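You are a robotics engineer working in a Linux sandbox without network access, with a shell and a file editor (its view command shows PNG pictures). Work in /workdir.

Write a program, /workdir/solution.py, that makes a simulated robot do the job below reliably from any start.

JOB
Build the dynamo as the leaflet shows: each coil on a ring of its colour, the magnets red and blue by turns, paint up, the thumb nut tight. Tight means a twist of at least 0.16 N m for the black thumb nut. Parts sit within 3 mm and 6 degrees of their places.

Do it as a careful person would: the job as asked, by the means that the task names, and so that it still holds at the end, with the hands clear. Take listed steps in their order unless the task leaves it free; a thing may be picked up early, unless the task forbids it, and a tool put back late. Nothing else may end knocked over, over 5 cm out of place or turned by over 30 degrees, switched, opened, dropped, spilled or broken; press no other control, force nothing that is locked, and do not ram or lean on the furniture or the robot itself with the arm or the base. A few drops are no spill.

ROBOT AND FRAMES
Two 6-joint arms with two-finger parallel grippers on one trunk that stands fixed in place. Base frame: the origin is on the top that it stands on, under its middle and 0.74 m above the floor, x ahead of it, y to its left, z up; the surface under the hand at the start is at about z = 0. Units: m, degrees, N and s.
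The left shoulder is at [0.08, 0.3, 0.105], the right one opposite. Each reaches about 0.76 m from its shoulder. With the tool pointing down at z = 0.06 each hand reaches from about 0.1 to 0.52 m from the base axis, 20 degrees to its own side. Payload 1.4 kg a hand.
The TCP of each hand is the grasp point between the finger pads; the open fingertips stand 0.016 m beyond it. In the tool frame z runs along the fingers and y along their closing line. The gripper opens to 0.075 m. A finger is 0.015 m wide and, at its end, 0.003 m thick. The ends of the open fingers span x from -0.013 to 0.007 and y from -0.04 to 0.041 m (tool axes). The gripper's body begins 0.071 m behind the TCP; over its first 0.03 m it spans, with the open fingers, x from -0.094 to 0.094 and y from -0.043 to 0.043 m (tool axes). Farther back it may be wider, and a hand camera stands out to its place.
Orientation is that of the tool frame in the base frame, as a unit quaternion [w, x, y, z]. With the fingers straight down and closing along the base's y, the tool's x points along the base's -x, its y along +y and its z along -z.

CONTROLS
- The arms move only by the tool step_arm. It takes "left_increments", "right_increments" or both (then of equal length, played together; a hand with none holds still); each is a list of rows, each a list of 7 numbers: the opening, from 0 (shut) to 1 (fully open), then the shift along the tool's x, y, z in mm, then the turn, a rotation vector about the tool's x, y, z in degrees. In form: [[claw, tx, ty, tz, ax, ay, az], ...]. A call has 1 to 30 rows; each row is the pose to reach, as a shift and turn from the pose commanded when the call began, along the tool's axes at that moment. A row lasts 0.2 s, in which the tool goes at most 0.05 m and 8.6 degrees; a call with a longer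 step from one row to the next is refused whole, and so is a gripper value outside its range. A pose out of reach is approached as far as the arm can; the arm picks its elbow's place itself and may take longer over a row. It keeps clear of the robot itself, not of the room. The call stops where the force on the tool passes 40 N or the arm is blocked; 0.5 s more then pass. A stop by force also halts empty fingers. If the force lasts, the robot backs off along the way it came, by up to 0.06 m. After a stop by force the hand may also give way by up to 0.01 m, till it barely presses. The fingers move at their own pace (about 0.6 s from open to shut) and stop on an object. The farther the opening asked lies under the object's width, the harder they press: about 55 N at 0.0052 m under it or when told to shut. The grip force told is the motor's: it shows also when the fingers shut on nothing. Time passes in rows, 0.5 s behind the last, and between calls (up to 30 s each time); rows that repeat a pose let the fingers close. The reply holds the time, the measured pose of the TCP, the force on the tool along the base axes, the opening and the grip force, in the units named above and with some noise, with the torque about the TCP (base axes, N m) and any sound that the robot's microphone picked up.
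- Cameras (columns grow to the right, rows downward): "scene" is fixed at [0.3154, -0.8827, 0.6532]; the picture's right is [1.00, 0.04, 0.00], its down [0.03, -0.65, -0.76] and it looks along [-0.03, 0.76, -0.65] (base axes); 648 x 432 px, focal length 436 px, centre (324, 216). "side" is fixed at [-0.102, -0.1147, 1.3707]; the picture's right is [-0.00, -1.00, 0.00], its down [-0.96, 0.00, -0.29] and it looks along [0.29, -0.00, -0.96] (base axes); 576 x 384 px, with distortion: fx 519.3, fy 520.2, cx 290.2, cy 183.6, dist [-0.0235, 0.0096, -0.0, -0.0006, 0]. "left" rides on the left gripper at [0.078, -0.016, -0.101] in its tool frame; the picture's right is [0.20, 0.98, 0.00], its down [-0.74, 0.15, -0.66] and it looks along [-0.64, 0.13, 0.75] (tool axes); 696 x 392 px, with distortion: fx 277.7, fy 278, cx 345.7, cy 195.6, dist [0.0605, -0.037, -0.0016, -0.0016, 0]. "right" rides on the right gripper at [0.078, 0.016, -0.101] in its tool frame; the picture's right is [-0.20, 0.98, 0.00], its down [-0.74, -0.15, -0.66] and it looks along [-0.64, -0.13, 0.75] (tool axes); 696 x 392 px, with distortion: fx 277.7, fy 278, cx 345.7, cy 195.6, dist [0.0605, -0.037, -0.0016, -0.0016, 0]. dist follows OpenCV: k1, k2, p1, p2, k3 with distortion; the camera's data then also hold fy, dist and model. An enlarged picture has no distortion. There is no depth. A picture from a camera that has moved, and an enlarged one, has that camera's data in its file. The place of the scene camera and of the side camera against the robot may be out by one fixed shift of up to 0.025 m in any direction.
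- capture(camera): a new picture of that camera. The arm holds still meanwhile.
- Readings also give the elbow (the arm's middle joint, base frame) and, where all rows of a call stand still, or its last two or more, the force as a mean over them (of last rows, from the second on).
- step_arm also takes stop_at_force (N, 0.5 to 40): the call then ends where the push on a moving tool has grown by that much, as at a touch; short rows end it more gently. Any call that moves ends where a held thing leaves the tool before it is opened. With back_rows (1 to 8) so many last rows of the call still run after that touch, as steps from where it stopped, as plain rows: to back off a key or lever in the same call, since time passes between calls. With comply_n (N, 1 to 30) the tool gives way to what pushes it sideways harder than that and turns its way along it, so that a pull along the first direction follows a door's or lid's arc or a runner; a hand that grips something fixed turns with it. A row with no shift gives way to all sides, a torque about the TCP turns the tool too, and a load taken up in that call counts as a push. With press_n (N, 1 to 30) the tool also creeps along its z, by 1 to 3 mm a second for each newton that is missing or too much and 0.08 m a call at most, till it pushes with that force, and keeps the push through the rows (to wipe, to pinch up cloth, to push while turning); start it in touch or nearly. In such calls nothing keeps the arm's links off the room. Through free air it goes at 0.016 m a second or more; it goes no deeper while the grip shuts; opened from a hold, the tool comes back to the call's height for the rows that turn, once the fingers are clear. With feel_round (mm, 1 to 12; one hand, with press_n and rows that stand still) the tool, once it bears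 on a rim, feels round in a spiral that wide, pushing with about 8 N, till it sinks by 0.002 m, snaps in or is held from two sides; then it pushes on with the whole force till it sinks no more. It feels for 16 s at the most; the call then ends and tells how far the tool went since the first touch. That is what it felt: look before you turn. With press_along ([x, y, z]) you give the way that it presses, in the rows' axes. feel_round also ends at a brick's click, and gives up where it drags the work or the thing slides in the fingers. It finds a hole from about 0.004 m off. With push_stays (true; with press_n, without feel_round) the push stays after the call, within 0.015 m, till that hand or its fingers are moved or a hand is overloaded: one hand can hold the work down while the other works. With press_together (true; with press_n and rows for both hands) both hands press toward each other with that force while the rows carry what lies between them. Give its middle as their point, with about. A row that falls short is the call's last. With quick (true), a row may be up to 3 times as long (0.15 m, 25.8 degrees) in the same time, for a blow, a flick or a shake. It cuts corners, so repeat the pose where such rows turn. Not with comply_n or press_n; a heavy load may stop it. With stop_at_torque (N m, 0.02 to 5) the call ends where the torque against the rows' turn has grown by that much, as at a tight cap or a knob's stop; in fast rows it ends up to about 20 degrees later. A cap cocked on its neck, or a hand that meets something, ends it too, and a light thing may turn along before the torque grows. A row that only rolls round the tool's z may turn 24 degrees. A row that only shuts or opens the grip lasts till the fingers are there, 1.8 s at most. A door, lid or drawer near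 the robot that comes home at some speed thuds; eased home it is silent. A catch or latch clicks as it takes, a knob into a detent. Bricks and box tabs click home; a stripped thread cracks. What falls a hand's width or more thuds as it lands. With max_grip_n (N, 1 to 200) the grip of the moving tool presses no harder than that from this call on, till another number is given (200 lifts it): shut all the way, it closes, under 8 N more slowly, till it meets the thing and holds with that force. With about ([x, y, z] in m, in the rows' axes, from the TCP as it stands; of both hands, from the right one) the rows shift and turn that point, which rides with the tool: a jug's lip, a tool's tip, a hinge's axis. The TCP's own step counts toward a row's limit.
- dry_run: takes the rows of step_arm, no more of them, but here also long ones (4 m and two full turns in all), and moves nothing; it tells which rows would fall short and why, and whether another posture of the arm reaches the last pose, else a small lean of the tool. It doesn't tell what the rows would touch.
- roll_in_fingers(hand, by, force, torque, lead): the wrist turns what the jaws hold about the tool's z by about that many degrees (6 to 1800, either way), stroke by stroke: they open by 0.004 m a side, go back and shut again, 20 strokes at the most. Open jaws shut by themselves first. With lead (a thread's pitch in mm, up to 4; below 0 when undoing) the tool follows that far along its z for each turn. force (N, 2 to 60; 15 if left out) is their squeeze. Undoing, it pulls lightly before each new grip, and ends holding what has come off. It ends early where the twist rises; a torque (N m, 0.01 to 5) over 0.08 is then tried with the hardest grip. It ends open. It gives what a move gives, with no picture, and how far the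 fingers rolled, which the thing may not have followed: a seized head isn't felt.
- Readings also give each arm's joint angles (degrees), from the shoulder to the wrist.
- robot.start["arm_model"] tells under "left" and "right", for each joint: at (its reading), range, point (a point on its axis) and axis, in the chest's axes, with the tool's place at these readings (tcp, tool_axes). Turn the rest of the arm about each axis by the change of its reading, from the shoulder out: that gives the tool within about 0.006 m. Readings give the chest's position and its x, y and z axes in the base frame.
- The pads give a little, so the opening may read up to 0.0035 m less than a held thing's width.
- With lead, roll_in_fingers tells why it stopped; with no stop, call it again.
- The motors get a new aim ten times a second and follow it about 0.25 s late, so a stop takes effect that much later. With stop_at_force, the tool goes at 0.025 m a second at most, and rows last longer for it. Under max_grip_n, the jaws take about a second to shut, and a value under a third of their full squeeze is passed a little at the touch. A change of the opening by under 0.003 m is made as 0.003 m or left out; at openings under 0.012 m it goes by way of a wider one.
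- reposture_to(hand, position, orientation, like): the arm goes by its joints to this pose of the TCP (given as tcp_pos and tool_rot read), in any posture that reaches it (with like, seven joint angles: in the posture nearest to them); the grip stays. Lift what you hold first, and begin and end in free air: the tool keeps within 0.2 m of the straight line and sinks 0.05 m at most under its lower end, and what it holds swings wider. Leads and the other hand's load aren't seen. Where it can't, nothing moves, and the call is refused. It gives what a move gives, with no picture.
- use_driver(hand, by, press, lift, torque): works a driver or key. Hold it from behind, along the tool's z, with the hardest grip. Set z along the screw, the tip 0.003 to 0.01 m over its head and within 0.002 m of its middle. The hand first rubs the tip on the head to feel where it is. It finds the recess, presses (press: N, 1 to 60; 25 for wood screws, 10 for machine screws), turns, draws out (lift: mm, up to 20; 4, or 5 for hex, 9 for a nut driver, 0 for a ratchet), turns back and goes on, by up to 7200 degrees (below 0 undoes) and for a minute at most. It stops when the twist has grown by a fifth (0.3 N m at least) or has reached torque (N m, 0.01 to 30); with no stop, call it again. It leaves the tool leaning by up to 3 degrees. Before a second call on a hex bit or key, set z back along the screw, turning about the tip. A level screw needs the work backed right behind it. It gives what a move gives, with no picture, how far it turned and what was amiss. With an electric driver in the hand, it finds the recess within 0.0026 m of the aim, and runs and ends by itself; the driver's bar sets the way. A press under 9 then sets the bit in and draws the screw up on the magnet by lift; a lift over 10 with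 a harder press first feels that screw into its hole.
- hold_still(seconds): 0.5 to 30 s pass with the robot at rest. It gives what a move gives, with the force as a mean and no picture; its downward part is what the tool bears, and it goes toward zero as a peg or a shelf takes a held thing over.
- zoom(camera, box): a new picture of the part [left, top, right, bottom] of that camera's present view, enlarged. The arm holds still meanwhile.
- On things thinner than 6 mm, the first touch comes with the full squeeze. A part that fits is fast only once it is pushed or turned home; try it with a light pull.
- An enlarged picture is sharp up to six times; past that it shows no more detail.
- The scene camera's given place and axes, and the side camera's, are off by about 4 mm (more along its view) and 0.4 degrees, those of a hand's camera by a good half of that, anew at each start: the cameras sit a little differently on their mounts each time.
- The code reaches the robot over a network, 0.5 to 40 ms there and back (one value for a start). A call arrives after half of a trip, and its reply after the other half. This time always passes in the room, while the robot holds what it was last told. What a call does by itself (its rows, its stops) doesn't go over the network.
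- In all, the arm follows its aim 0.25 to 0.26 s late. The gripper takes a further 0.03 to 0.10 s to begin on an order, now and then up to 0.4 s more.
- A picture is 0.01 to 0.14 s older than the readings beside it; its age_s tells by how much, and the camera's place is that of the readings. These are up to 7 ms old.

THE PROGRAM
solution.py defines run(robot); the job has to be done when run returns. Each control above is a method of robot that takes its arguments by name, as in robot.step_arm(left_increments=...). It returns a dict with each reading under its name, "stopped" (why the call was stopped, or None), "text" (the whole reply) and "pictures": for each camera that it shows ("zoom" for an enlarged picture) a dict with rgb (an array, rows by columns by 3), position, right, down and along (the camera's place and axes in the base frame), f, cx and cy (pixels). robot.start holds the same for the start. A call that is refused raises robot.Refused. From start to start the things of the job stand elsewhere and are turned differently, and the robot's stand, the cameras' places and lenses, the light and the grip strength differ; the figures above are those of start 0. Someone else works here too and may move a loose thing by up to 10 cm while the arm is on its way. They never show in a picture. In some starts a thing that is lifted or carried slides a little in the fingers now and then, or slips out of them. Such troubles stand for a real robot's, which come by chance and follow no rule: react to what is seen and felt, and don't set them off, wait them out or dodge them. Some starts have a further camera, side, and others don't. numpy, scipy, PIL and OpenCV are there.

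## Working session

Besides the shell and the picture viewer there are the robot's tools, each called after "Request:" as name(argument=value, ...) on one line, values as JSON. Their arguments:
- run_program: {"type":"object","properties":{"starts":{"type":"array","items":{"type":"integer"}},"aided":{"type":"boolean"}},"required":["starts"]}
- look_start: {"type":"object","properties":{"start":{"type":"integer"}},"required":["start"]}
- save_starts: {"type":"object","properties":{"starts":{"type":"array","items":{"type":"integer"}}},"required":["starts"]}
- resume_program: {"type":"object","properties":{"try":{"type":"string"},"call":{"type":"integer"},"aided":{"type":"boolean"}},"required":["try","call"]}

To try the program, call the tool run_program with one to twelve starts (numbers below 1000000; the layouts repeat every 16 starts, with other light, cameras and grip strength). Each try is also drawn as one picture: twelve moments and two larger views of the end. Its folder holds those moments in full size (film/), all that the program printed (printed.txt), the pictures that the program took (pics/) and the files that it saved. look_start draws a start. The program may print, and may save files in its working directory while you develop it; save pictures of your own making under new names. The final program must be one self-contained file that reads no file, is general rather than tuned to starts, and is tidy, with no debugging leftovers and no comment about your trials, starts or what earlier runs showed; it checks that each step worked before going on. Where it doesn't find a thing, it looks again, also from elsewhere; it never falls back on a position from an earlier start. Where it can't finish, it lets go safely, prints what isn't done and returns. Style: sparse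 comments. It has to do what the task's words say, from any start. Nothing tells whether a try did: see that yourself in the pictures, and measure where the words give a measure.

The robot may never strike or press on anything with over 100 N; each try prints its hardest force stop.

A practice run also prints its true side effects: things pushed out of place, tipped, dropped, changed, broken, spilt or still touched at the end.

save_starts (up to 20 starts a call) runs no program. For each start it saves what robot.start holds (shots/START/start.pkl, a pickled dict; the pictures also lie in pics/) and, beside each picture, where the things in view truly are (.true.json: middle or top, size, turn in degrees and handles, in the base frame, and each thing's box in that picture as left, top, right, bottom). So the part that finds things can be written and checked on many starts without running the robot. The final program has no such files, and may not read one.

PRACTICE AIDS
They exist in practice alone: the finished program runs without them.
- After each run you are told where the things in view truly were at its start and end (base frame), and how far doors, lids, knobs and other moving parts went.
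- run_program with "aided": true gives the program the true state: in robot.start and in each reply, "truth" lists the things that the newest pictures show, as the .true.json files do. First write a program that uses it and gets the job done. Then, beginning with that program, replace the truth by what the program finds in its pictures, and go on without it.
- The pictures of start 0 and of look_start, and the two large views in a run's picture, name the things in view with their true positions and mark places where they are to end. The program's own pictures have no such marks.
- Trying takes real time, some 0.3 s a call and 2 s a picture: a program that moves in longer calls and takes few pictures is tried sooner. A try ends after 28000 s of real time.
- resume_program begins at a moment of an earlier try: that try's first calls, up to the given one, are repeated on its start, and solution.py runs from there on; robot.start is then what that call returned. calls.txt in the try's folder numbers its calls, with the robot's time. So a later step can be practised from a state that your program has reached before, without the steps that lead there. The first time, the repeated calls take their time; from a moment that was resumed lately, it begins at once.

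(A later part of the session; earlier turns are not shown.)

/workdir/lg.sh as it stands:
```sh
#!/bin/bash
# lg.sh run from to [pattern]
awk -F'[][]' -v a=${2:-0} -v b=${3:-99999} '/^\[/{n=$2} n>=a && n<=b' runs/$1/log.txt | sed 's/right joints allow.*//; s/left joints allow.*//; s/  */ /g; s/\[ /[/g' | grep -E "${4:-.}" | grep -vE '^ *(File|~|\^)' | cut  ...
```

Request:
run_program(starts=[70,71,74,75,86,87,90,91,92,93,94,95])

```text
start 70: the program ran to its end; ended at 651 s after 455 calls; force stops 0; side effects: none; picture: runs/019_start70/film.png
truly, at the start (base frame, m): yellow coil middle [0.362, 0.138, 0.009], turned -156.0 degrees; green coil middle [0.3, 0.117, 0.009], turned -69.0 degrees; white coil middle [0.432, 0.192, 0.009], turned -55.0 degrees; yellow coil middle [0.35, 0.296, 0.009], turned -28.0 degrees; green coil middle [0.332, 0.22, 0.009], turned 175.0 degrees; white coil middle [0.21, 0.163, 0.009], turned 65.0 degrees; brass shaft sleeve middle [0.465, 0.0, 0.012], turned 116.0 degrees; rotor bearing middle [0.497, 0.332, 0.005], turned 99.0 degrees; magnet rotor middle [0.418, -0.241, 0.013], turned -91.0 degrees; rotor bearing middle [0.283, 0.342, 0.005], turned 26.0 degrees; red rotor magnet middle [0.121, -0.041, 0.008], turned -83.0 degrees; blue rotor magnet middle [0.279, -0.152, 0.008], turned -60.0 degrees; red rotor magnet middle [0.213, -0.206, 0.008], turned 44.0 degrees; blue rotor magnet middle [0.259, -0.358, 0.008], turned 123.0 degrees; black thumb nut middle [0.333, -0.359, 0.008], turned 107.0 degrees; stator plate middle [0.303, -0.01, 0.037], turned -90.0 degrees
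truly, at the end (base frame, m): yellow coil middle [0.276, 0.038, 0.021], turned -180.0 degrees; green coil middle [0.358, -0.01, 0.021], turned -77.0 degrees; white coil middle [0.276, -0.057, 0.021], turned -98.0 degrees; yellow coil middle [0.33, -0.057, 0.021], turned -75.0 degrees; green coil middle [0.249, -0.01, 0.021], turned 132.0 degrees; white coil middle [0.331, 0.037, 0.021], turned 173.0 degrees; brass shaft sleeve middle [0.303, -0.01, 0.024], turned -10.0 degrees; rotor bearing middle [0.303, -0.01, 0.059], turned 39.0 degrees; magnet rotor middle [0.303, -0.01, 0.049], turned -51.0 degrees; rotor bearing middle [0.303, -0.01, 0.04], turned -40.0 degrees; red rotor magnet middle [0.357, -0.016, 0.048], turned -116.0 degrees; blue rotor magnet middle [0.309, 0.044, 0.048], turned 12.0 degrees; red rotor magnet middle [0.248, -0.004, 0.048], turned 71.0 degrees; blue rotor magnet middle [0.296, -0.065, 0.048], turned -163.0 degrees; black thumb nut middle [0.303, -0.01, 0.072], turned 54.0 degrees; stator plate middle [0.303, -0.01, 0.037], turned -90.0 degrees
yellow is not where it was.|Trying again: a move of the |The dynamo is built.

start 71: the program ran to its end; ended at 659 s after 504 calls; force stops 0; side effects: none; picture: runs/019_start71/film.png
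truly, at the start (base frame, m): yellow coil middle [0.206, 0.108, 0.009], turned -78.0 degrees; green coil middle [0.147, 0.115, 0.009], turned -177.0 degrees; white coil middle [0.358, 0.076, 0.009], turned -93.0 degrees; yellow coil middle [0.242, 0.248, 0.009], turned -100.0 degrees; green coil middle [0.203, 0.344, 0.009], turned 82.0 degrees; white coil middle [0.36, 0.195, 0.009], turned -66.0 degrees; brass shaft sleeve middle [0.421, 0.009, 0.012], turned -79.0 degrees; rotor bearing middle [0.41, -0.07, 0.005], turned 77.0 degrees; magnet rotor middle [0.331, -0.282, 0.013], turned 1.0 degrees; rotor bearing middle [0.273, 0.123, 0.005], turned -62.0 degrees; red rotor magnet middle [0.065, -0.155, 0.008], turned 12.0 degrees; blue rotor magnet middle [0.181, -0.318, 0.008], turned 68.0 degrees; red rotor magnet middle [0.139, -0.192, 0.008], turned 32.0 degrees; blue rotor magnet middle [0.206, -0.391, 0.008], turned -107.0 degrees; black thumb nut middle [0.296, -0.408, 0.008], turned 65.0 degrees; stator plate middle [0.253, -0.06, 0.037], turned -90.0 degrees
truly, at the end (base frame, m): yellow coil middle [0.226, -0.012, 0.021], turned -73.0 degrees; green coil middle [0.308, -0.06, 0.021], turned -170.0 degrees; white coil middle [0.28, -0.012, 0.021], turned -173.0 degrees; yellow coil middle [0.28, -0.107, 0.021], turned -150.0 degrees; green coil middle [0.198, -0.06, 0.021], turned -7.0 degrees; white coil middle [0.226, -0.107, 0.021], turned -114.0 degrees; brass shaft sleeve middle [0.253, -0.059, 0.024], turned 40.0 degrees; rotor bearing middle [0.253, -0.06, 0.04], turned 64.0 degrees; magnet rotor middle [0.253, -0.06, 0.049], turned 47.0 degrees; rotor bearing middle [0.253, -0.06, 0.059], turned -85.0 degrees; red rotor magnet middle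 [0.198, -0.063, 0.048], turned -3.0 degrees; blue rotor magnet middle [0.25, -0.005, 0.048], turned 161.0 degrees; red rotor magnet middle [0.307, -0.057, 0.048], turned 45.0 degrees; blue rotor magnet middle [0.255, -0.115, 0.048], turned -16.0 degrees; black thumb nut middle [0.253, -0.06, 0.072], turned 21.0 degrees; stator plate middle [0.253, -0.06, 0.037], turned -90.0 degrees
yellow slipped out of the fi|The dynamo is built.

start 74: the program ran to its end; ended at 754 s after 558 calls; force stops 0; side effects: none; picture: runs/019_start74/film.png
truly, at the start (base frame, m): yellow coil middle [0.329, 0.288, 0.009], turned -11.0 degrees; green coil middle [0.115, 0.158, 0.009], turned -115.0 degrees; white coil middle [0.235, 0.126, 0.009], turned 14.0 degrees; yellow coil middle [0.277, 0.413, 0.009], turned -10.0 degrees; green coil middle [0.365, 0.226, 0.009], turned -141.0 degrees; white coil middle [0.319, 0.135, 0.009], turned -87.0 degrees; brass shaft sleeve middle [0.262, 0.352, 0.012], turned 108.0 degrees; rotor bearing middle [0.266, 0.207, 0.005], turned 118.0 degrees; magnet rotor middle [0.396, -0.22, 0.013], turned -87.0 degrees; rotor bearing middle [0.467, 0.257, 0.005], turned 167.0 degrees; red rotor magnet middle [0.157, -0.098, 0.008], turned -57.0 degrees; blue rotor magnet middle [0.049, -0.109, 0.008], turned -135.0 degrees; red rotor magnet middle [0.191, -0.173, 0.008], turned 80.0 degrees; blue rotor magnet middle [0.268, -0.378, 0.008], turned 130.0 degrees; black thumb nut middle [0.469, -0.387, 0.008], turned 123.0 degrees; stator plate middle [0.303, -0.01, 0.037], turned -90.0 degrees
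truly, at the end (base frame, m): yellow coil middle [0.276, 0.038, 0.021], turned -65.0 degrees; green coil middle [0.358, -0.011, 0.021], turned -101.0 degrees; white coil middle [0.276, -0.058, 0.021], turned 0.0 degrees; yellow coil middle [0.331, -0.058, 0.021], turned -33.0 degrees; green coil middle [0.249, -0.01, 0.021], turned 148.0 degrees; white coil middle [0.331, 0.037, 0.021], turned 12.0 degrees; brass shaft sleeve middle [0.303, -0.01, 0.024], turned 8.0 degrees; rotor bearing middle [0.303, -0.01, 0.04], turned 89.0 degrees; magnet rotor middle [0.303, -0.01, 0.049], turned -49.0 degrees; rotor bearing middle [0.303, -0.01, 0.059], turned 30.0 degrees; red rotor magnet middle [0.358, -0.013, 0.048], turned -78.0 degrees; blue rotor magnet middle [0.307, 0.045, 0.048], turned -90.0 degrees; red rotor magnet middle [0.248, -0.006, 0.048], turned 94.0 degrees; blue rotor magnet middle [0.299, -0.065, 0.048], turned -150.0 degrees; black thumb nut middle [0.303, -0.01, 0.072], turned 68.0 degrees; stator plate middle [0.303, -0.01, 0.037], turned -90.0 degrees
green is not where it was.|sleeve has tilted in the fin|The dynamo is built.

start 75: the program ran to its end; ended at 730 s after 537 calls; force stops 0; side effects: none; picture: runs/019_start75/film.png
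truly, at the start (base frame, m): yellow coil middle [0.453, 0.087, 0.009], turned 58.0 degrees; green coil middle [0.136, 0.069, 0.009], turned 89.0 degrees; white coil middle [0.323, 0.072, 0.009], turned -161.0 degrees; yellow coil middle [0.121, 0.141, 0.009], turned -166.0 degrees; green coil middle [0.346, 0.245, 0.009], turned 159.0 degrees; white coil middle [0.228, 0.14, 0.009], turned 165.0 degrees; brass shaft sleeve middle [0.519, 0.213, 0.012], turned 70.0 degrees; rotor bearing middle [0.447, -0.072, 0.005], turned -132.0 degrees; magnet rotor middle [0.406, -0.3, 0.013], turned -88.0 degrees; rotor bearing middle [0.22, 0.212, 0.005], turned -37.0 degrees; red rotor magnet middle [0.234, -0.266, 0.008], turned 113.0 degrees; blue rotor magnet middle [0.278, -0.399, 0.008], turned 5.0 degrees; red rotor magnet middle [0.27, -0.318, 0.008], turned -56.0 degrees; blue rotor magnet middle [0.185, -0.391, 0.008], turned 88.0 degrees; black thumb nut middle [0.242, -0.469, 0.008], turned -70.0 degrees; stator plate middle [0.303, -0.11, 0.037], turned -90.0 degrees
truly, at the end (base frame, m): yellow coil middle [0.276, -0.062, 0.021], turned 26.0 degrees; green coil middle [0.358, -0.11, 0.021], turned 43.0 degrees; white coil middle [0.33, -0.063, 0.021], turned 135.0 degrees; yellow coil middle [0.33, -0.157, 0.021], turned -149.0 degrees; green coil middle [0.248, -0.11, 0.021], turned 104.0 degrees; white coil middle [0.276, -0.157, 0.021], turned 136.0 degrees; brass shaft sleeve middle [0.303, -0.11, 0.024], turned 22.0 degrees; rotor bearing middle [0.303, -0.11, 0.04], turned 157.0 degrees; magnet rotor middle [0.303, -0.111, 0.049], turned -48.0 degrees; rotor bearing middle [0.303, -0.11, 0.059], turned -108.0 degrees; red rotor magnet middle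 [0.358, -0.113, 0.048], turned 136.0 degrees; blue rotor magnet middle [0.306, -0.056, 0.048], turned 74.0 degrees; red rotor magnet middle [0.248, -0.108, 0.048], turned -5.0 degrees; blue rotor magnet middle [0.3, -0.165, 0.048], turned 141.0 degrees; black thumb nut middle [0.303, -0.11, 0.072], turned -111.0 degrees; stator plate middle [0.303, -0.11, 0.037], turned -90.0 degrees
green slipped out of the fin|white is not where it was.|The dynamo is built.

start 86: the program ran to its end; ended at 684 s after 474 calls; force stops 0; side effects: none; picture: runs/019_start86/film.png
truly, at the start (base frame, m): yellow coil middle [0.362, 0.138, 0.009], turned -156.0 degrees; green coil middle [0.3, 0.117, 0.009], turned -69.0 degrees; white coil middle [0.432, 0.192, 0.009], turned -55.0 degrees; yellow coil middle [0.35, 0.296, 0.009], turned -28.0 degrees; green coil middle [0.332, 0.22, 0.009], turned 175.0 degrees; white coil middle [0.21, 0.163, 0.009], turned 65.0 degrees; brass shaft sleeve middle [0.465, 0.0, 0.012], turned 116.0 degrees; rotor bearing middle [0.497, 0.332, 0.005], turned 99.0 degrees; magnet rotor middle [0.418, -0.241, 0.013], turned -91.0 degrees; rotor bearing middle [0.283, 0.342, 0.005], turned 26.0 degrees; red rotor magnet middle [0.121, -0.041, 0.008], turned -83.0 degrees; blue rotor magnet middle [0.279, -0.152, 0.008], turned -60.0 degrees; red rotor magnet middle [0.213, -0.206, 0.008], turned 44.0 degrees; blue rotor magnet middle [0.259, -0.358, 0.008], turned 123.0 degrees; black thumb nut middle [0.333, -0.359, 0.008], turned 107.0 degrees; stator plate middle [0.303, -0.01, 0.037], turned -90.0 degrees
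truly, at the end (base frame, m): yellow coil middle [0.276, 0.037, 0.021], turned 180.0 degrees; green coil middle [0.358, -0.011, 0.021], turned -78.0 degrees; white coil middle [0.276, -0.057, 0.021], turned -99.0 degrees; yellow coil middle [0.33, -0.057, 0.021], turned -81.0 degrees; green coil middle [0.248, -0.01, 0.021], turned 132.0 degrees; white coil middle [0.331, 0.037, 0.021], turned 174.0 degrees; brass shaft sleeve middle [0.303, -0.01, 0.024], turned 129.0 degrees; rotor bearing middle [0.303, -0.01, 0.059], turned 44.0 degrees; magnet rotor middle [0.302, -0.01, 0.049], turned -47.0 degrees; rotor bearing middle [0.303, -0.01, 0.04], turned -36.0 degrees; red rotor magnet middle [0.358, -0.011, 0.048], turned -113.0 degrees; blue rotor magnet middle [0.303, 0.044, 0.048], turned 12.0 degrees; red rotor magnet middle [0.248, -0.009, 0.048], turned 71.0 degrees; blue rotor magnet middle [0.3, -0.065, 0.048], turned -163.0 degrees; black thumb nut middle [0.303, -0.01, 0.072], turned -35.0 degrees; stator plate middle [0.303, -0.01, 0.037], turned -90.0 degrees
The dynamo is built.

start 87: the program ran to its end; ended at 680 s after 520 calls; force stops 0; side effects: none; picture: runs/019_start87/film.png
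truly, at the start (base frame, m): yellow coil middle [0.206, 0.108, 0.009], turned -78.0 degrees; green coil middle [0.147, 0.115, 0.009], turned -177.0 degrees; white coil middle [0.358, 0.076, 0.009], turned -93.0 degrees; yellow coil middle [0.242, 0.248, 0.009], turned -100.0 degrees; green coil middle [0.203, 0.344, 0.009], turned 82.0 degrees; white coil middle [0.36, 0.195, 0.009], turned -66.0 degrees; brass shaft sleeve middle [0.421, 0.009, 0.012], turned -79.0 degrees; rotor bearing middle [0.41, -0.07, 0.005], turned 77.0 degrees; magnet rotor middle [0.331, -0.282, 0.013], turned 1.0 degrees; rotor bearing middle [0.273, 0.123, 0.005], turned -62.0 degrees; red rotor magnet middle [0.065, -0.155, 0.008], turned 12.0 degrees; blue rotor magnet middle [0.181, -0.318, 0.008], turned 68.0 degrees; red rotor magnet middle [0.139, -0.192, 0.008], turned 32.0 degrees; blue rotor magnet middle [0.206, -0.391, 0.008], turned -107.0 degrees; black thumb nut middle [0.296, -0.408, 0.008], turned 65.0 degrees; stator plate middle [0.253, -0.06, 0.037], turned -90.0 degrees
truly, at the end (base frame, m): yellow coil middle [0.225, -0.012, 0.021], turned -77.0 degrees; green coil middle [0.308, -0.06, 0.021], turned -157.0 degrees; white coil middle [0.28, -0.013, 0.021], turned -173.0 degrees; yellow coil middle [0.28, -0.107, 0.021], turned -147.0 degrees; white coil middle [0.226, -0.108, 0.021], turned -113.0 degrees; brass shaft sleeve middle [0.253, -0.06, 0.024], turned -103.0 degrees; rotor bearing middle [0.253, -0.06, 0.04], turned 65.0 degrees; magnet rotor middle [0.252, -0.06, 0.049], turned 47.0 degrees; rotor bearing middle [0.253, -0.06, 0.059], turned -87.0 degrees; red rotor magnet middle [0.197, -0.062, 0.048], turned -14.0 degrees; blue rotor magnet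 middle [0.25, -0.005, 0.048], turned 161.0 degrees; red rotor magnet middle [0.307, -0.058, 0.048], turned 45.0 degrees; blue rotor magnet middle [0.254, -0.115, 0.048], turned -13.0 degrees; black thumb nut middle [0.253, -0.06, 0.072], turned 15.0 degrees; stator plate middle [0.253, -0.06, 0.037], turned -90.0 degrees; dynamo leaflet middle [0.562, -0.026, 0.133], turned -89.0 degrees
The dynamo is built.

start 90: the program ran to its end; ended at 694 s after 497 calls; force stops 0; side effects: none; picture: runs/019_start90/film.png
truly, at the start (base frame, m): yellow coil middle [0.329, 0.288, 0.009], turned -11.0 degrees; green coil middle [0.115, 0.158, 0.009], turned -115.0 degrees; white coil middle [0.235, 0.126, 0.009], turned 14.0 degrees; yellow coil middle [0.277, 0.413, 0.009], turned -10.0 degrees; green coil middle [0.365, 0.226, 0.009], turned -141.0 degrees; white coil middle [0.319, 0.135, 0.009], turned -87.0 degrees; brass shaft sleeve middle [0.262, 0.352, 0.012], turned 108.0 degrees; rotor bearing middle [0.266, 0.207, 0.005], turned 118.0 degrees; magnet rotor middle [0.396, -0.22, 0.013], turned -87.0 degrees; rotor bearing middle [0.467, 0.257, 0.005], turned 167.0 degrees; red rotor magnet middle [0.157, -0.098, 0.008], turned -57.0 degrees; blue rotor magnet middle [0.049, -0.109, 0.008], turned -135.0 degrees; red rotor magnet middle [0.191, -0.173, 0.008], turned 80.0 degrees; blue rotor magnet middle [0.268, -0.378, 0.008], turned 130.0 degrees; black thumb nut middle [0.469, -0.387, 0.008], turned 123.0 degrees; stator plate middle [0.303, -0.01, 0.037], turned -90.0 degrees
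truly, at the end (base frame, m): yellow coil middle [0.276, 0.038, 0.021], turned -61.0 degrees; green coil middle [0.248, -0.01, 0.021], turned -104.0 degrees; white coil middle [0.276, -0.058, 0.021], turned 0.0 degrees; yellow coil middle [0.33, -0.057, 0.021], turned -92.0 degrees; green coil middle [0.357, -0.01, 0.021], turned -176.0 degrees; white coil middle [0.33, 0.037, 0.021], turned 11.0 degrees; brass shaft sleeve middle [0.303, -0.01, 0.024], turned 40.0 degrees; rotor bearing middle [0.303, -0.01, 0.04], turned 91.0 degrees; magnet rotor middle [0.302, -0.01, 0.049], turned -49.0 degrees; rotor bearing middle [0.303, -0.01, 0.059], turned 79.0 degrees; red rotor magnet middle [0.356, -0.014, 0.048], turned -78.0 degrees; blue rotor magnet middle [0.306, 0.045, 0.048], turned -90.0 degrees; red rotor magnet middle [0.247, -0.006, 0.048], turned 94.0 degrees; blue rotor magnet middle [0.298, -0.064, 0.048], turned -151.0 degrees; black thumb nut middle [0.303, -0.01, 0.072], turned 69.0 degrees; stator plate middle [0.303, -0.01, 0.037], turned -90.0 degrees
The dynamo is built.

start 91: the program ran to its end; ended at 689 s after 508 calls; force stops 0; side effects: none; picture: runs/019_start91/film.png
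truly, at the start (base frame, m): yellow coil middle [0.453, 0.087, 0.009], turned 58.0 degrees; green coil middle [0.136, 0.069, 0.009], turned 89.0 degrees; white coil middle [0.323, 0.072, 0.009], turned -161.0 degrees; yellow coil middle [0.121, 0.141, 0.009], turned -166.0 degrees; green coil middle [0.346, 0.245, 0.009], turned 159.0 degrees; white coil middle [0.228, 0.14, 0.009], turned 165.0 degrees; brass shaft sleeve middle [0.519, 0.213, 0.012], turned 70.0 degrees; rotor bearing middle [0.447, -0.072, 0.005], turned -132.0 degrees; magnet rotor middle [0.406, -0.3, 0.013], turned -88.0 degrees; rotor bearing middle [0.22, 0.212, 0.005], turned -37.0 degrees; red rotor magnet middle [0.234, -0.266, 0.008], turned 113.0 degrees; blue rotor magnet middle [0.278, -0.399, 0.008], turned 5.0 degrees; red rotor magnet middle [0.27, -0.318, 0.008], turned -56.0 degrees; blue rotor magnet middle [0.185, -0.391, 0.008], turned 88.0 degrees; black thumb nut middle [0.242, -0.469, 0.008], turned -70.0 degrees; stator plate middle [0.303, -0.11, 0.037], turned -90.0 degrees
truly, at the end (base frame, m): yellow coil middle [0.276, -0.062, 0.021], turned 26.0 degrees; green coil middle [0.358, -0.11, 0.021], turned 85.0 degrees; white coil middle [0.33, -0.062, 0.021], turned 146.0 degrees; yellow coil middle [0.33, -0.157, 0.021], turned -150.0 degrees; green coil middle [0.248, -0.11, 0.021], turned 104.0 degrees; white coil middle [0.275, -0.157, 0.021], turned 138.0 degrees; brass shaft sleeve middle [0.303, -0.11, 0.024], turned 12.0 degrees; rotor bearing middle [0.303, -0.11, 0.04], turned 154.0 degrees; magnet rotor middle [0.303, -0.109, 0.049], turned -51.0 degrees; rotor bearing middle [0.303, -0.11, 0.059], turned -112.0 degrees; red rotor magnet middle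 [0.357, -0.115, 0.048], turned 133.0 degrees; blue rotor magnet middle [0.308, -0.055, 0.048], turned 73.0 degrees; red rotor magnet middle [0.248, -0.104, 0.048], turned -8.0 degrees; blue rotor magnet middle [0.297, -0.164, 0.048], turned 141.0 degrees; black thumb nut middle [0.303, -0.11, 0.072], turned -107.0 degrees; stator plate middle [0.303, -0.11, 0.037], turned -90.0 degrees
The dynamo is built.

start 92: the program ran to its end; ended at 266 s after 407 calls; force stops 0; side effects: none; picture: runs/019_start92/film.png
truly, at the start (base frame, m): yellow coil middle [0.43, 0.087, 0.009], turned -97.0 degrees; green coil middle [0.178, -0.05, 0.009], turned -170.0 degrees; white coil middle [0.35, 0.033, 0.009], turned 155.0 degrees; yellow coil middle [0.142, 0.187, 0.009], turned 112.0 degrees; green coil middle [0.425, 0.019, 0.009], turned 141.0 degrees; white coil middle [0.188, 0.026, 0.009], turned -129.0 degrees; brass shaft sleeve middle [0.38, 0.16, 0.012], turned -32.0 degrees; rotor bearing middle [0.446, -0.102, 0.005], turned 62.0 degrees; magnet rotor middle [0.385, -0.33, 0.013], turned -88.0 degrees; rotor bearing middle [0.371, 0.096, 0.005], turned -174.0 degrees; red rotor magnet middle [0.223, -0.228, 0.008], turned -135.0 degrees; blue rotor magnet middle [0.154, -0.238, 0.008], turned -178.0 degrees; red rotor magnet middle [0.268, -0.342, 0.008], turned -90.0 degrees; blue rotor magnet middle [0.194, -0.354, 0.008], turned -171.0 degrees; black thumb nut middle [0.508, -0.483, 0.008], turned -2.0 degrees; stator plate middle [0.303, -0.11, 0.037], turned -90.0 degrees
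truly, at the end (base frame, m): yellow coil middle [0.276, -0.063, 0.021], turned -125.0 degrees; green coil middle [0.358, -0.109, 0.021], turned 158.0 degrees; white coil middle [0.33, -0.062, 0.021], turned -173.0 degrees; yellow coil middle [0.061, 0.157, 0.009], turned 108.0 degrees; green coil middle [0.249, -0.11, 0.021], turned 113.0 degrees; white coil middle [0.275, -0.157, 0.021], turned -164.0 degrees; brass shaft sleeve middle [0.38, 0.16, 0.012], turned -32.0 degrees; rotor bearing middle [0.446, -0.102, 0.005], turned 62.0 degrees; magnet rotor middle [0.385, -0.33, 0.013], turned -88.0 degrees; rotor bearing middle [0.371, 0.096, 0.005], turned -174.0 degrees; red rotor magnet middle [0.223, -0.228, 0.008], turned -135.0 degrees; blue rotor magnet middle [0.154, -0.238, 0.008], turned -178.0 degrees; red rotor magnet middle [0.268, -0.342, 0.008], turned -90.0 degrees; blue rotor magnet middle [0.194, -0.354, 0.008], turned -171.0 degrees; black thumb nut middle [0.508, -0.483, 0.008], turned -2.0 degrees; stator plate middle [0.303, -0.11, 0.037], turned -90.0 degrees
yellow is not where it was.|right arm did not get throug|right arm did not get throug|right arm did not get throug|right arm did not get throug|right arm did not get throug|right arm did not get throug|right arm did not get throug|Not finished, as the yellow

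start 93: the program ran to its end; ended at 722 s after 522 calls; force stops 0; side effects: none; picture: runs/019_start93/film.png
truly, at the start (base frame, m): yellow coil middle [0.323, 0.141, 0.009], turned -77.0 degrees; green coil middle [0.15, 0.222, 0.009], turned 138.0 degrees; white coil middle [0.372, 0.199, 0.009], turned 0.0 degrees; yellow coil middle [0.296, 0.4, 0.009], turned -47.0 degrees; green coil middle [0.437, 0.172, 0.009], turned 83.0 degrees; white coil middle [0.285, 0.254, 0.009], turned -95.0 degrees; brass shaft sleeve middle [0.265, 0.153, 0.012], turned 135.0 degrees; rotor bearing middle [0.471, 0.075, 0.005], turned 75.0 degrees; magnet rotor middle [0.406, -0.268, 0.013], turned 71.0 degrees; rotor bearing middle [0.369, 0.315, 0.005], turned 64.0 degrees; red rotor magnet middle [0.219, -0.125, 0.008], turned -82.0 degrees; blue rotor magnet middle [0.24, -0.234, 0.008], turned -48.0 degrees; red rotor magnet middle [0.165, -0.181, 0.008], turned 114.0 degrees; blue rotor magnet middle [0.187, -0.293, 0.008], turned 169.0 degrees; black thumb nut middle [0.371, -0.414, 0.008], turned -158.0 degrees; dynamo leaflet middle [0.609, 0.061, 0.133], turned -88.0 degrees
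truly, at the end (base frame, m): yellow coil middle [0.276, 0.037, 0.021], turned -95.0 degrees; green coil middle [0.249, -0.01, 0.021], turned 119.0 degrees; white coil middle [0.331, 0.037, 0.021], turned -26.0 degrees; yellow coil middle [0.331, -0.057, 0.021], turned -66.0 degrees; green coil middle [0.359, -0.01, 0.021], turned 56.0 degrees; white coil middle [0.276, -0.058, 0.021], turned -142.0 degrees; brass shaft sleeve middle [0.303, -0.01, 0.024], turned 119.0 degrees; rotor bearing middle [0.303, -0.01, 0.04], turned 81.0 degrees; magnet rotor middle [0.303, -0.01, 0.049], turned 117.0 degrees; rotor bearing middle [0.303, -0.01, 0.059], turned -2.0 degrees; red rotor magnet middle [0.354, -0.028, 0.048], turned -86.0 degrees; blue rotor magnet middle [0.319, 0.042, 0.048], turned 44.0 degrees; red rotor magnet middle [0.251, 0.007, 0.048], turned 126.0 degrees; blue rotor magnet middle [0.285, -0.062, 0.048], turned -117.0 degrees; black thumb nut middle [0.303, -0.01, 0.072], turned 156.0 degrees; stator plate middle [0.303, -0.01, 0.037], turned -90.0 degrees
bearing has tilted in the fi|The dynamo is built.

start 94: the program ran to its end; ended at 697 s after 496 calls; force stops 1, the hardest at 42 N; side effects: none; picture: runs/019_start94/film.png
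truly, at the start (base frame, m): yellow coil middle [0.363, 0.17, 0.009], turned 83.0 degrees; green coil middle [0.234, 0.146, 0.009], turned -101.0 degrees; white coil middle [0.444, 0.137, 0.009], turned 117.0 degrees; yellow coil middle [0.313, 0.381, 0.009], turned -36.0 degrees; green coil middle [0.461, 0.252, 0.009], turned -172.0 degrees; white coil middle [0.235, 0.216, 0.009], turned -119.0 degrees; brass shaft sleeve middle [0.145, 0.018, 0.012], turned -37.0 degrees; rotor bearing middle [0.549, 0.372, 0.005], turned 173.0 degrees; magnet rotor middle [0.417, -0.19, 0.013], turned -93.0 degrees; rotor bearing middle [0.217, 0.373, 0.005], turned 176.0 degrees; red rotor magnet middle [0.25, -0.141, 0.008], turned -140.0 degrees; blue rotor magnet middle [0.047, -0.158, 0.008], turned 120.0 degrees; red rotor magnet middle [0.154, -0.197, 0.008], turned 175.0 degrees; blue rotor magnet middle [0.335, -0.403, 0.008], turned -112.0 degrees; black thumb nut middle [0.345, -0.349, 0.008], turned 161.0 degrees; stator plate middle [0.303, -0.01, 0.037], turned -90.0 degrees
truly, at the end (base frame, m): yellow coil middle [0.275, 0.037, 0.021], turned 55.0 degrees; green coil middle [0.357, -0.01, 0.021], turned -105.0 degrees; white coil middle [0.33, 0.037, 0.021], turned -156.0 degrees; yellow coil middle [0.329, -0.057, 0.021], turned -47.0 degrees; green coil middle [0.248, -0.01, 0.021], turned 136.0 degrees; white coil middle [0.275, -0.057, 0.021], turned -152.0 degrees; brass shaft sleeve middle [0.302, -0.009, 0.024], turned -62.0 degrees; rotor bearing middle [0.302, -0.01, 0.059], turned 176.0 degrees; magnet rotor middle [0.302, -0.01, 0.049], turned -64.0 degrees; rotor bearing middle [0.302, -0.01, 0.04], turned 96.0 degrees; red rotor magnet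 middle [0.353, -0.028, 0.048], turned -141.0 degrees; blue rotor magnet middle [0.32, 0.042, 0.048], turned 81.0 degrees; red rotor magnet middle [0.25, 0.008, 0.048], turned -179.0 degrees; blue rotor magnet middle [0.284, -0.062, 0.048], turned -47.0 degrees; black thumb nut middle [0.302, -0.01, 0.072], turned 101.0 degrees; stator plate middle [0.302, -0.01, 0.037], turned -90.0 degrees
The dynamo is built.

start 95: the program ran to its end; ended at 646 s after 484 calls; force stops 0; side effects: none; picture: runs/019_start95/film.png
truly, at the start (base frame, m): yellow coil middle [0.357, 0.224, 0.009], turned -84.0 degrees; green coil middle [0.289, 0.151, 0.009], turned -177.0 degrees; white coil middle [0.469, 0.08, 0.009], turned 4.0 degrees; yellow coil middle [0.109, 0.157, 0.009], turned -179.0 degrees; green coil middle [0.447, 0.285, 0.009], turned -37.0 degrees; white coil middle [0.169, 0.202, 0.009], turned -144.0 degrees; brass shaft sleeve middle [0.475, -0.039, 0.012], turned -178.0 degrees; rotor bearing middle [0.4, 0.151, 0.005], turned 10.0 degrees; magnet rotor middle [0.41, -0.226, 0.013], turned -88.0 degrees; rotor bearing middle [0.28, 0.211, 0.005], turned 147.0 degrees; red rotor magnet middle [0.232, -0.147, 0.008], turned -121.0 degrees; blue rotor magnet middle [0.27, -0.212, 0.008], turned -3.0 degrees; red rotor magnet middle [0.181, -0.213, 0.008], turned 155.0 degrees; blue rotor magnet middle [0.159, -0.296, 0.008], turned -136.0 degrees; black thumb nut middle [0.232, -0.48, 0.008], turned -45.0 degrees; stator plate middle [0.303, -0.01, 0.037], turned -90.0 degrees
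truly, at the end (base frame, m): yellow coil middle [0.276, 0.037, 0.021], turned -123.0 degrees; green coil middle [0.358, -0.01, 0.021], turned 169.0 degrees; white coil middle [0.33, 0.038, 0.021], turned -3.0 degrees; yellow coil middle [0.331, -0.057, 0.021], turned -120.0 degrees; green coil middle [0.249, -0.01, 0.021], turned -94.0 degrees; white coil middle [0.276, -0.057, 0.021], turned 178.0 degrees; brass shaft sleeve middle [0.303, -0.009, 0.024], turned -60.0 degrees; rotor bearing middle [0.303, -0.01, 0.04], turned -18.0 degrees; magnet rotor middle [0.303, -0.01, 0.049], turned -50.0 degrees; rotor bearing middle [0.303, -0.01, 0.059], turned 101.0 degrees; red rotor magnet middle [0.357, -0.014, 0.048], turned -119.0 degrees; blue rotor magnet middle [0.307, 0.044, 0.048], turned 77.0 degrees; red rotor magnet middle [0.248, -0.006, 0.048], turned 177.0 degrees; blue rotor magnet middle [0.298, -0.065, 0.048], turned -44.0 degrees; black thumb nut middle [0.303, -0.01, 0.072], turned -61.0 degrees; stator plate middle [0.303, -0.01, 0.037], turned -90.0 degrees
bearing is not where it was.|The dynamo is built.
```

```bash
cd /workdir; cat ex/*.log; for d in runs/019_*; do echo -n "${d#runs/}: "; grep -E "step . 3 \[0\.? +0\.? +0\.? +0\.? +0\.? +0\.? +4" $d/log.txt | sed 's/.*T \[\(.*\)\] t.*/\1/' | awk '{printf "%s ", $3}'; echo; done; grep -h -B3 -A6 REFUSED runs/019_start70/log.txt | sed 's/  */ /g' | cut -c1-260; grep -h -B6 -A6 "40 N\|passed\|over the limit" runs/019_start94/log.txt | sed 's/  */ /g' | cut -c1-260 | head -30
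```

```text
*yellow|yellow slipped out of the fi|*green|green slipped out of the fin|*sleeve|sleeve slipped out of the fi|Not finished, as the sleeve 
yellow is not where it was.|sleeve slipped out of the fi|sleeve slipped out of the fi|*bearing|bearing slipped out of the f|*red|red slipped out of the finge|Not finished, as the red was
*green|green slipped out of the fin|green slipped out of the fin|green slipped out of the fin|white slipped out of the fin|white does not go in.|*white|white slipped out of the fin|*bearing|bearing slipped out of the f|*rotor|rotor slipped out of the fin|bearing has tilted in the fi
017_start56 replay: diverged at 1044: step_arm vs zoom 1043 27
white is not where it was.|*green|green slipped out of the fin|*white|white slipped out of the fin|*sleeve|sleeve slipped out of the fi|Not finished, as the sleeve 
*white|white slipped out of the fin|yellow is not where it was.|*sleeve|sleeve slipped out of the fi|Trying again: there is no wa|*rotor|rotor slipped out of the fin|*bearing|bearing slipped out of the f
017_start49 replay: diverged at 575: step_arm vs zoom 574 5
*sleeve|sleeve slipped out of the fi|bearing has tilted in the fi|*bearing|bearing slipped out of the f|*blue|blue slipped out of the fing|*nut|nut slipped out of the finge
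017_start51 replay: diverged at 526: step_arm vs zoom 525 1
*green|green slipped out of the fin|green is not where it was.|green is not where it was.|green is not where it was.|sleeve is not where it was.|*sleeve|sleeve slipped out of the fi|Trying again: there is no wa|Trying again: there is no wa|Not finished, as the sleeve 
sleeve is not where it was.|*sleeve|sleeve slipped out of the fi|*bearing|bearing slipped out of the f|*rotor|rotor slipped out of the fin|Not finished, as the rotor w
*green|green slipped out of the fin|yellow slipped out of the fi|*yellow|yellow slipped out of the fi|Not finished, as the yellow 
*white|white slipped out of the fin|yellow slipped out of the fi|Trying again: there is no wa|blue is not where it was.|blue is out of reach.|blue is out of reach.|blue is out of reach.|*blue|blue slipped out of the fing
017_start53 replay: diverged at 1606: step_arm vs zoom 1605 5
*green|green slipped out of the fin|white slipped out of the fin|left arm did not get through|*bearing|bearing slipped out of the f|*rotor|rotor slipped out of the fin|bearing slipped out of the f
017_start52 replay: diverged at 538: step_arm vs zoom 537 3
*white|white slipped out of the fin|white is not where it was.|*yellow|yellow slipped out of the fi|sleeve slipped out of the fi|*bearing|bearing slipped out of the f|red slipped out of the finge
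017_start59 replay: diverged at 538: step_arm vs zoom 537 2
019_start70: 0.15 0.18 0.23 0.29 0.29 
019_start71: 0.24 0.27 0.3 0.37 
019_start74: 0.15 0.2 0.25 0.21 0.33 0.35 
019_start75: 0.12 0.21 0.31 0.24 0.28 0.43 
019_start86: 0.09 0.16 0.21 0.22 0.26 0.27 0.33 0.78 0.6 0.93 
019_start87: 0.2 0.21 0.24 0.28 0.34 
019_start90: 0.1 0.16 0.25 0.23 0.34 0.34 
019_start91: 0.13 0.18 0.22 0.24 0.31 0.26 0.29 0.42 
019_start92: 
019_start93: 0.18 0.21 0.24 0.29 0.28 
019_start94: 0.13 0.25 0.23 0.3 0.3 
019_start95: 0.19 0.26 0.3 0.31 
[390] step r 23 [ 0. 0.22 -0.28 -1.5 0.41 -0.19 160.16] {'stop_at_torque': 0.08} -> [301.5 -8.1 89.8] F [ 2.3 3.6 -0.6] w 30.7 T [0.02 0. 0.07] t 528.4 
[391] step r 1 [0.57 0. 0. 0. 0. 0. 0. ] -> [301.3 -8. 89.5] F [ 0. -0.2 -0.2] w 42.8 t 529.8 
[392] step r 12 [ 0.57 0.12 -0.25 1.19 -0.16 0.23 -79.5 ] -> [302. -7.8 90.3] F [-3. -2.9 -1. ] w 42.8 t 532.8 
[392] REFUSED step_arm row 1 steps farther than a row can; nothing moved
[392] !! screw_down Trouble a move of the right arm was refused (row 1 steps farther than a row can; nothing moved)
[392] PRINT Trying again: a move of the right arm was refused (row 1 steps farther than a row can; nothing moved).
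[392] >> free_hand
[393] step r 1 [0.57 0. 0. 0. 0. 0. 0. ] -> [302. -7.7 90.3] F [-1.6 -3.2 0.1] w 42.8 t 533.5 
[394] step r 1 [0.73 0. 0. 0. 0. 0. 0. ] -> [301.5 -8.6 89.1] F [3. 2.8 1.3] w 54.8 t 534.3 
[395] step r 2 [ 0.73 -0.18 0.39 -15. 0. -0. 0. ] -> [302.1 -8.2 105. ] F [-2.8 -4. -1.4] w 54.8 t 535.2 
[262] step l 1 [ 0.25 -1.43 -1.11 10.36 -0.13 1.44 0. ] -> [302.3 -8. 99.3] F [-2.5 3.3 -0.9] w 18.6 t 365.1 
[263] << sight rotor [299.71 -11.26 36.06] tilt [-0.01 -0.02] yaw -14.9 q 0.96 n 659 moved 0.59
[264] step l 7 [ 0.25 -1.48 -1.65 1.04 -0.17 -0.28 -0.19] -> [299.8 -9.9 97.4] F [ 0.3 -1.4 1.1] w 18.6 t 367.4 
[265] << sight rotor [301.11 -10.48 36.24] tilt [-0.2 0.04] yaw -14.7 q 0.96 n 650 moved 0.4
[266] step l 7 [ 0.25 1.35 2.58 -1.26 -0.13 -0.22 0.19] -> [302.5 -8.3 99.1] F [ 0.7 -1.2 1. ] w 18.6 t 369.6 
[267] step l 6 [ 0.25 -0.28 -0.17 18.73 -0.13 -0.22 0.19] {'stop_at_force': 14.0} -> [301.7 -8.3 82.8] F [ 2. -3.6 7.4] w 18.6 t 371.4 
[268] step l 3 [ 0.25 -0.3 0.86 -19.86 0.19 -0.06 -0.14] -> [299.1 -8.1 84.4] F [-0.2 0.3 1.7] w 18.6 t 372.2 stopped in row 2 (left hand): the force on the tool passed its limit at 42 N (the readings are from after the stop); the commanded pose is now the mea
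[269] step l 1 [0.67 0. 0. 0. 0. 0. 0. ] -> [300.4 -7.5 83.4] F [-2.5 2.4 -2.2] w 49.8 t 373.1 stops so far: 1, the hardest at 42 N
[270] << sight rotor [299.26 -10.87 36.13] tilt [-0.13 0.04] yaw -14.9 q 0.96 n 708 moved 0.76
[271] << see_in_seat left bearing seat(rotor,[ 0. 0. 19.]) = [ 0.86 -0.35 -1.5 ] tilt [0.01 0. ] yaw -0.0 fit([300.01 -11.39 53.63] tilt [-0.12 0.04] yaw -14.9 q 0.99/0.99 n 157)
[271] << mount = bearing@[300.6 -10.8 55. ]
[271] >> mount red seat(rotor,[55. 0. 4.])
[271] << plan red@[ 248.4 -141.1 -0. ] seat(rotor,[55. 0. 4.]) = (right, 0, [353.77 -24.96 64.3 ] tilt [180. 0.] yaw -156.9)
```

```bash
cd /workdir && n=$(grep -n 'yellow is not where' runs/019_start92/log.txt | head -1 | sed 's/.*\[\([0-9]*\)\] .*/\1/'); W=330 ./lg.sh 019_start92 $((n-4)) $((n+70)) | head -60
```

```text
[140] step r 10 [0.61 -182.13 -60.55 -90.92 -0.58 -0.57 -53.79] -> [293.5 -343.5 151.1] F [-0.4 1.4 -2.3] w 45.8 t 182.4 
[141] step l 9 [0.65 161.99 -89.07 112.33 -0.25 1.86 41.64] -> [141. 188.1 45.1] F [1.4 -1. 0.4] w 49.0 t 184.8 
[142] !! close_look Trouble the yellow is not where it was fit([145.16 184.34 4.26] tilt [-0.24 -1.02] yaw 0.0 q 0.23/0.22 n 151)
[142] PRINT Trying again: the yellow is not where it was.
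[142] >> free_hand
[143] step l 1 [0.65 0. 0. 0. 0. 0. 0. ] -> [140.8 188.3 45. ] F [1.4 -2.1 0. ] w 49.0 t 185.8 
[144] step l 1 [0.81 0. 0. 0. 0. 0. 0. ] -> [140.6 188.6 45. ] F [1.8 -0.9 0.5] w 61.0 t 186.8 
[145] step l 5 [0.81 0.38 -2.05 -53.73 -0. 0. 0. ] -> [139.8 187.8 98.3] F [-1. 0.3 -2. ] w 61.0 t 188.3 
[145] >> examine yellow [148.68 187.12 9. ]
[146] step l 9 [1. -83.93 -21.15 -36.99 -0.26 0.28 9.71] -> [198.3 121.9 134.1] F [-1.4 1.5 -0.6] w 74.9 t 190.7 
[148] step l 4 [1. 3.87 -22.69 -0.38 -0.01 0.23 -13.75] -> [180. 108.9 135.3] F [2. -1. 1.2] w 74.9 t 193.7 
[150] step l 6 [1. -11.89 40.98 -0.56 0.04 -0.39 28.07] -> [211.5 136.8 135.6] F [1.3 -2.6 1.2] w 74.9 t 196.5 
[152] step l 15 [0.19 -83.1 -60. -11.22 0.52 0.48 96.53] -> [200.8 35.1 148.8] F [1.2 -1.1 0.7] w 14.9 t 202.2 
[190] << plan yellow@[63.6 158.9 0. ] seat(stator,[27. -47. 12.]) = (right, 16, [326.39 -160.09 33.31] tilt [-76.34 145.15] yaw -152.3)
[190] >> pick right yellow@[63.6 158.9 0. ] 16 0.00
[201] step l 12 [0.19 129.18 -82.25 -4.33 -1.02 -0.83 -80.94] -> [284.9 161.5 148.5] F [0. -0.3 -0.9] w 14.9 t 210.2 
[202] step l 12 [0.19 130.56 36.66 -4.61 -0.12 -1.53 -81.97] -> [289. 297.7 149.9] F [1.5 -0.5 0.6] w 14.9 t 213.2 
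[203] step r 13 [0.65 90.88 400.01 31.42 -7.37 -10.45 -60.47] -> [291.3 65.6 128.7] F [-2.3 -5.1 -2.8] w 48.6 t 216.5 
[204] step r 12 [0.65 105.9 233.94 61.77 -8.39 -1.67 -29.99] -> [142.4 165.3 189. ] F [1.6 5.5 2. ] w 48.6 t 218.2 right hand out of reach, approached as far as the arm can: row 6 (row 6: the arm would meet the other arm; short by 0.028 m and 4.0 degrees)
[205] step r 11 [0.65 -95.57 -69.47 -113.55 0.11 -0.22 -0.06] -> [142.4 165.3 188.9] F [0.1 4.1 2.9] w 48.6 t 219.0 right hand out of reach, approached as far as the arm can: row 1 (row 1: the arm would meet the other arm; short by 0.006 m and 0.0 degrees)
[205] !! pick Trouble the right arm did not get through
[205] PRINT Trying again: the right arm did not get through.
[205] >> free_hand
[206] step r 1 [0.65 0. 0. 0. 0. 0. 0. ] -> [142.4 165.2 189. ] F [1.4 3.6 1.6] w 48.6 t 219.7 
[207] step r 1 [0.81 0. 0. 0. 0. 0. 0. ] -> [142.6 165.4 189.3] F [-0.5 -1.8 -2.5] w 60.6 t 220.6 
[208] step r 2 [0.81 -6.47 0.88 -13.61 -0.36 -1.97 0.05] -> [142.7 164.7 207.2] F [-0.3 -6. -3.1] w 60.6 t 221.7 
```

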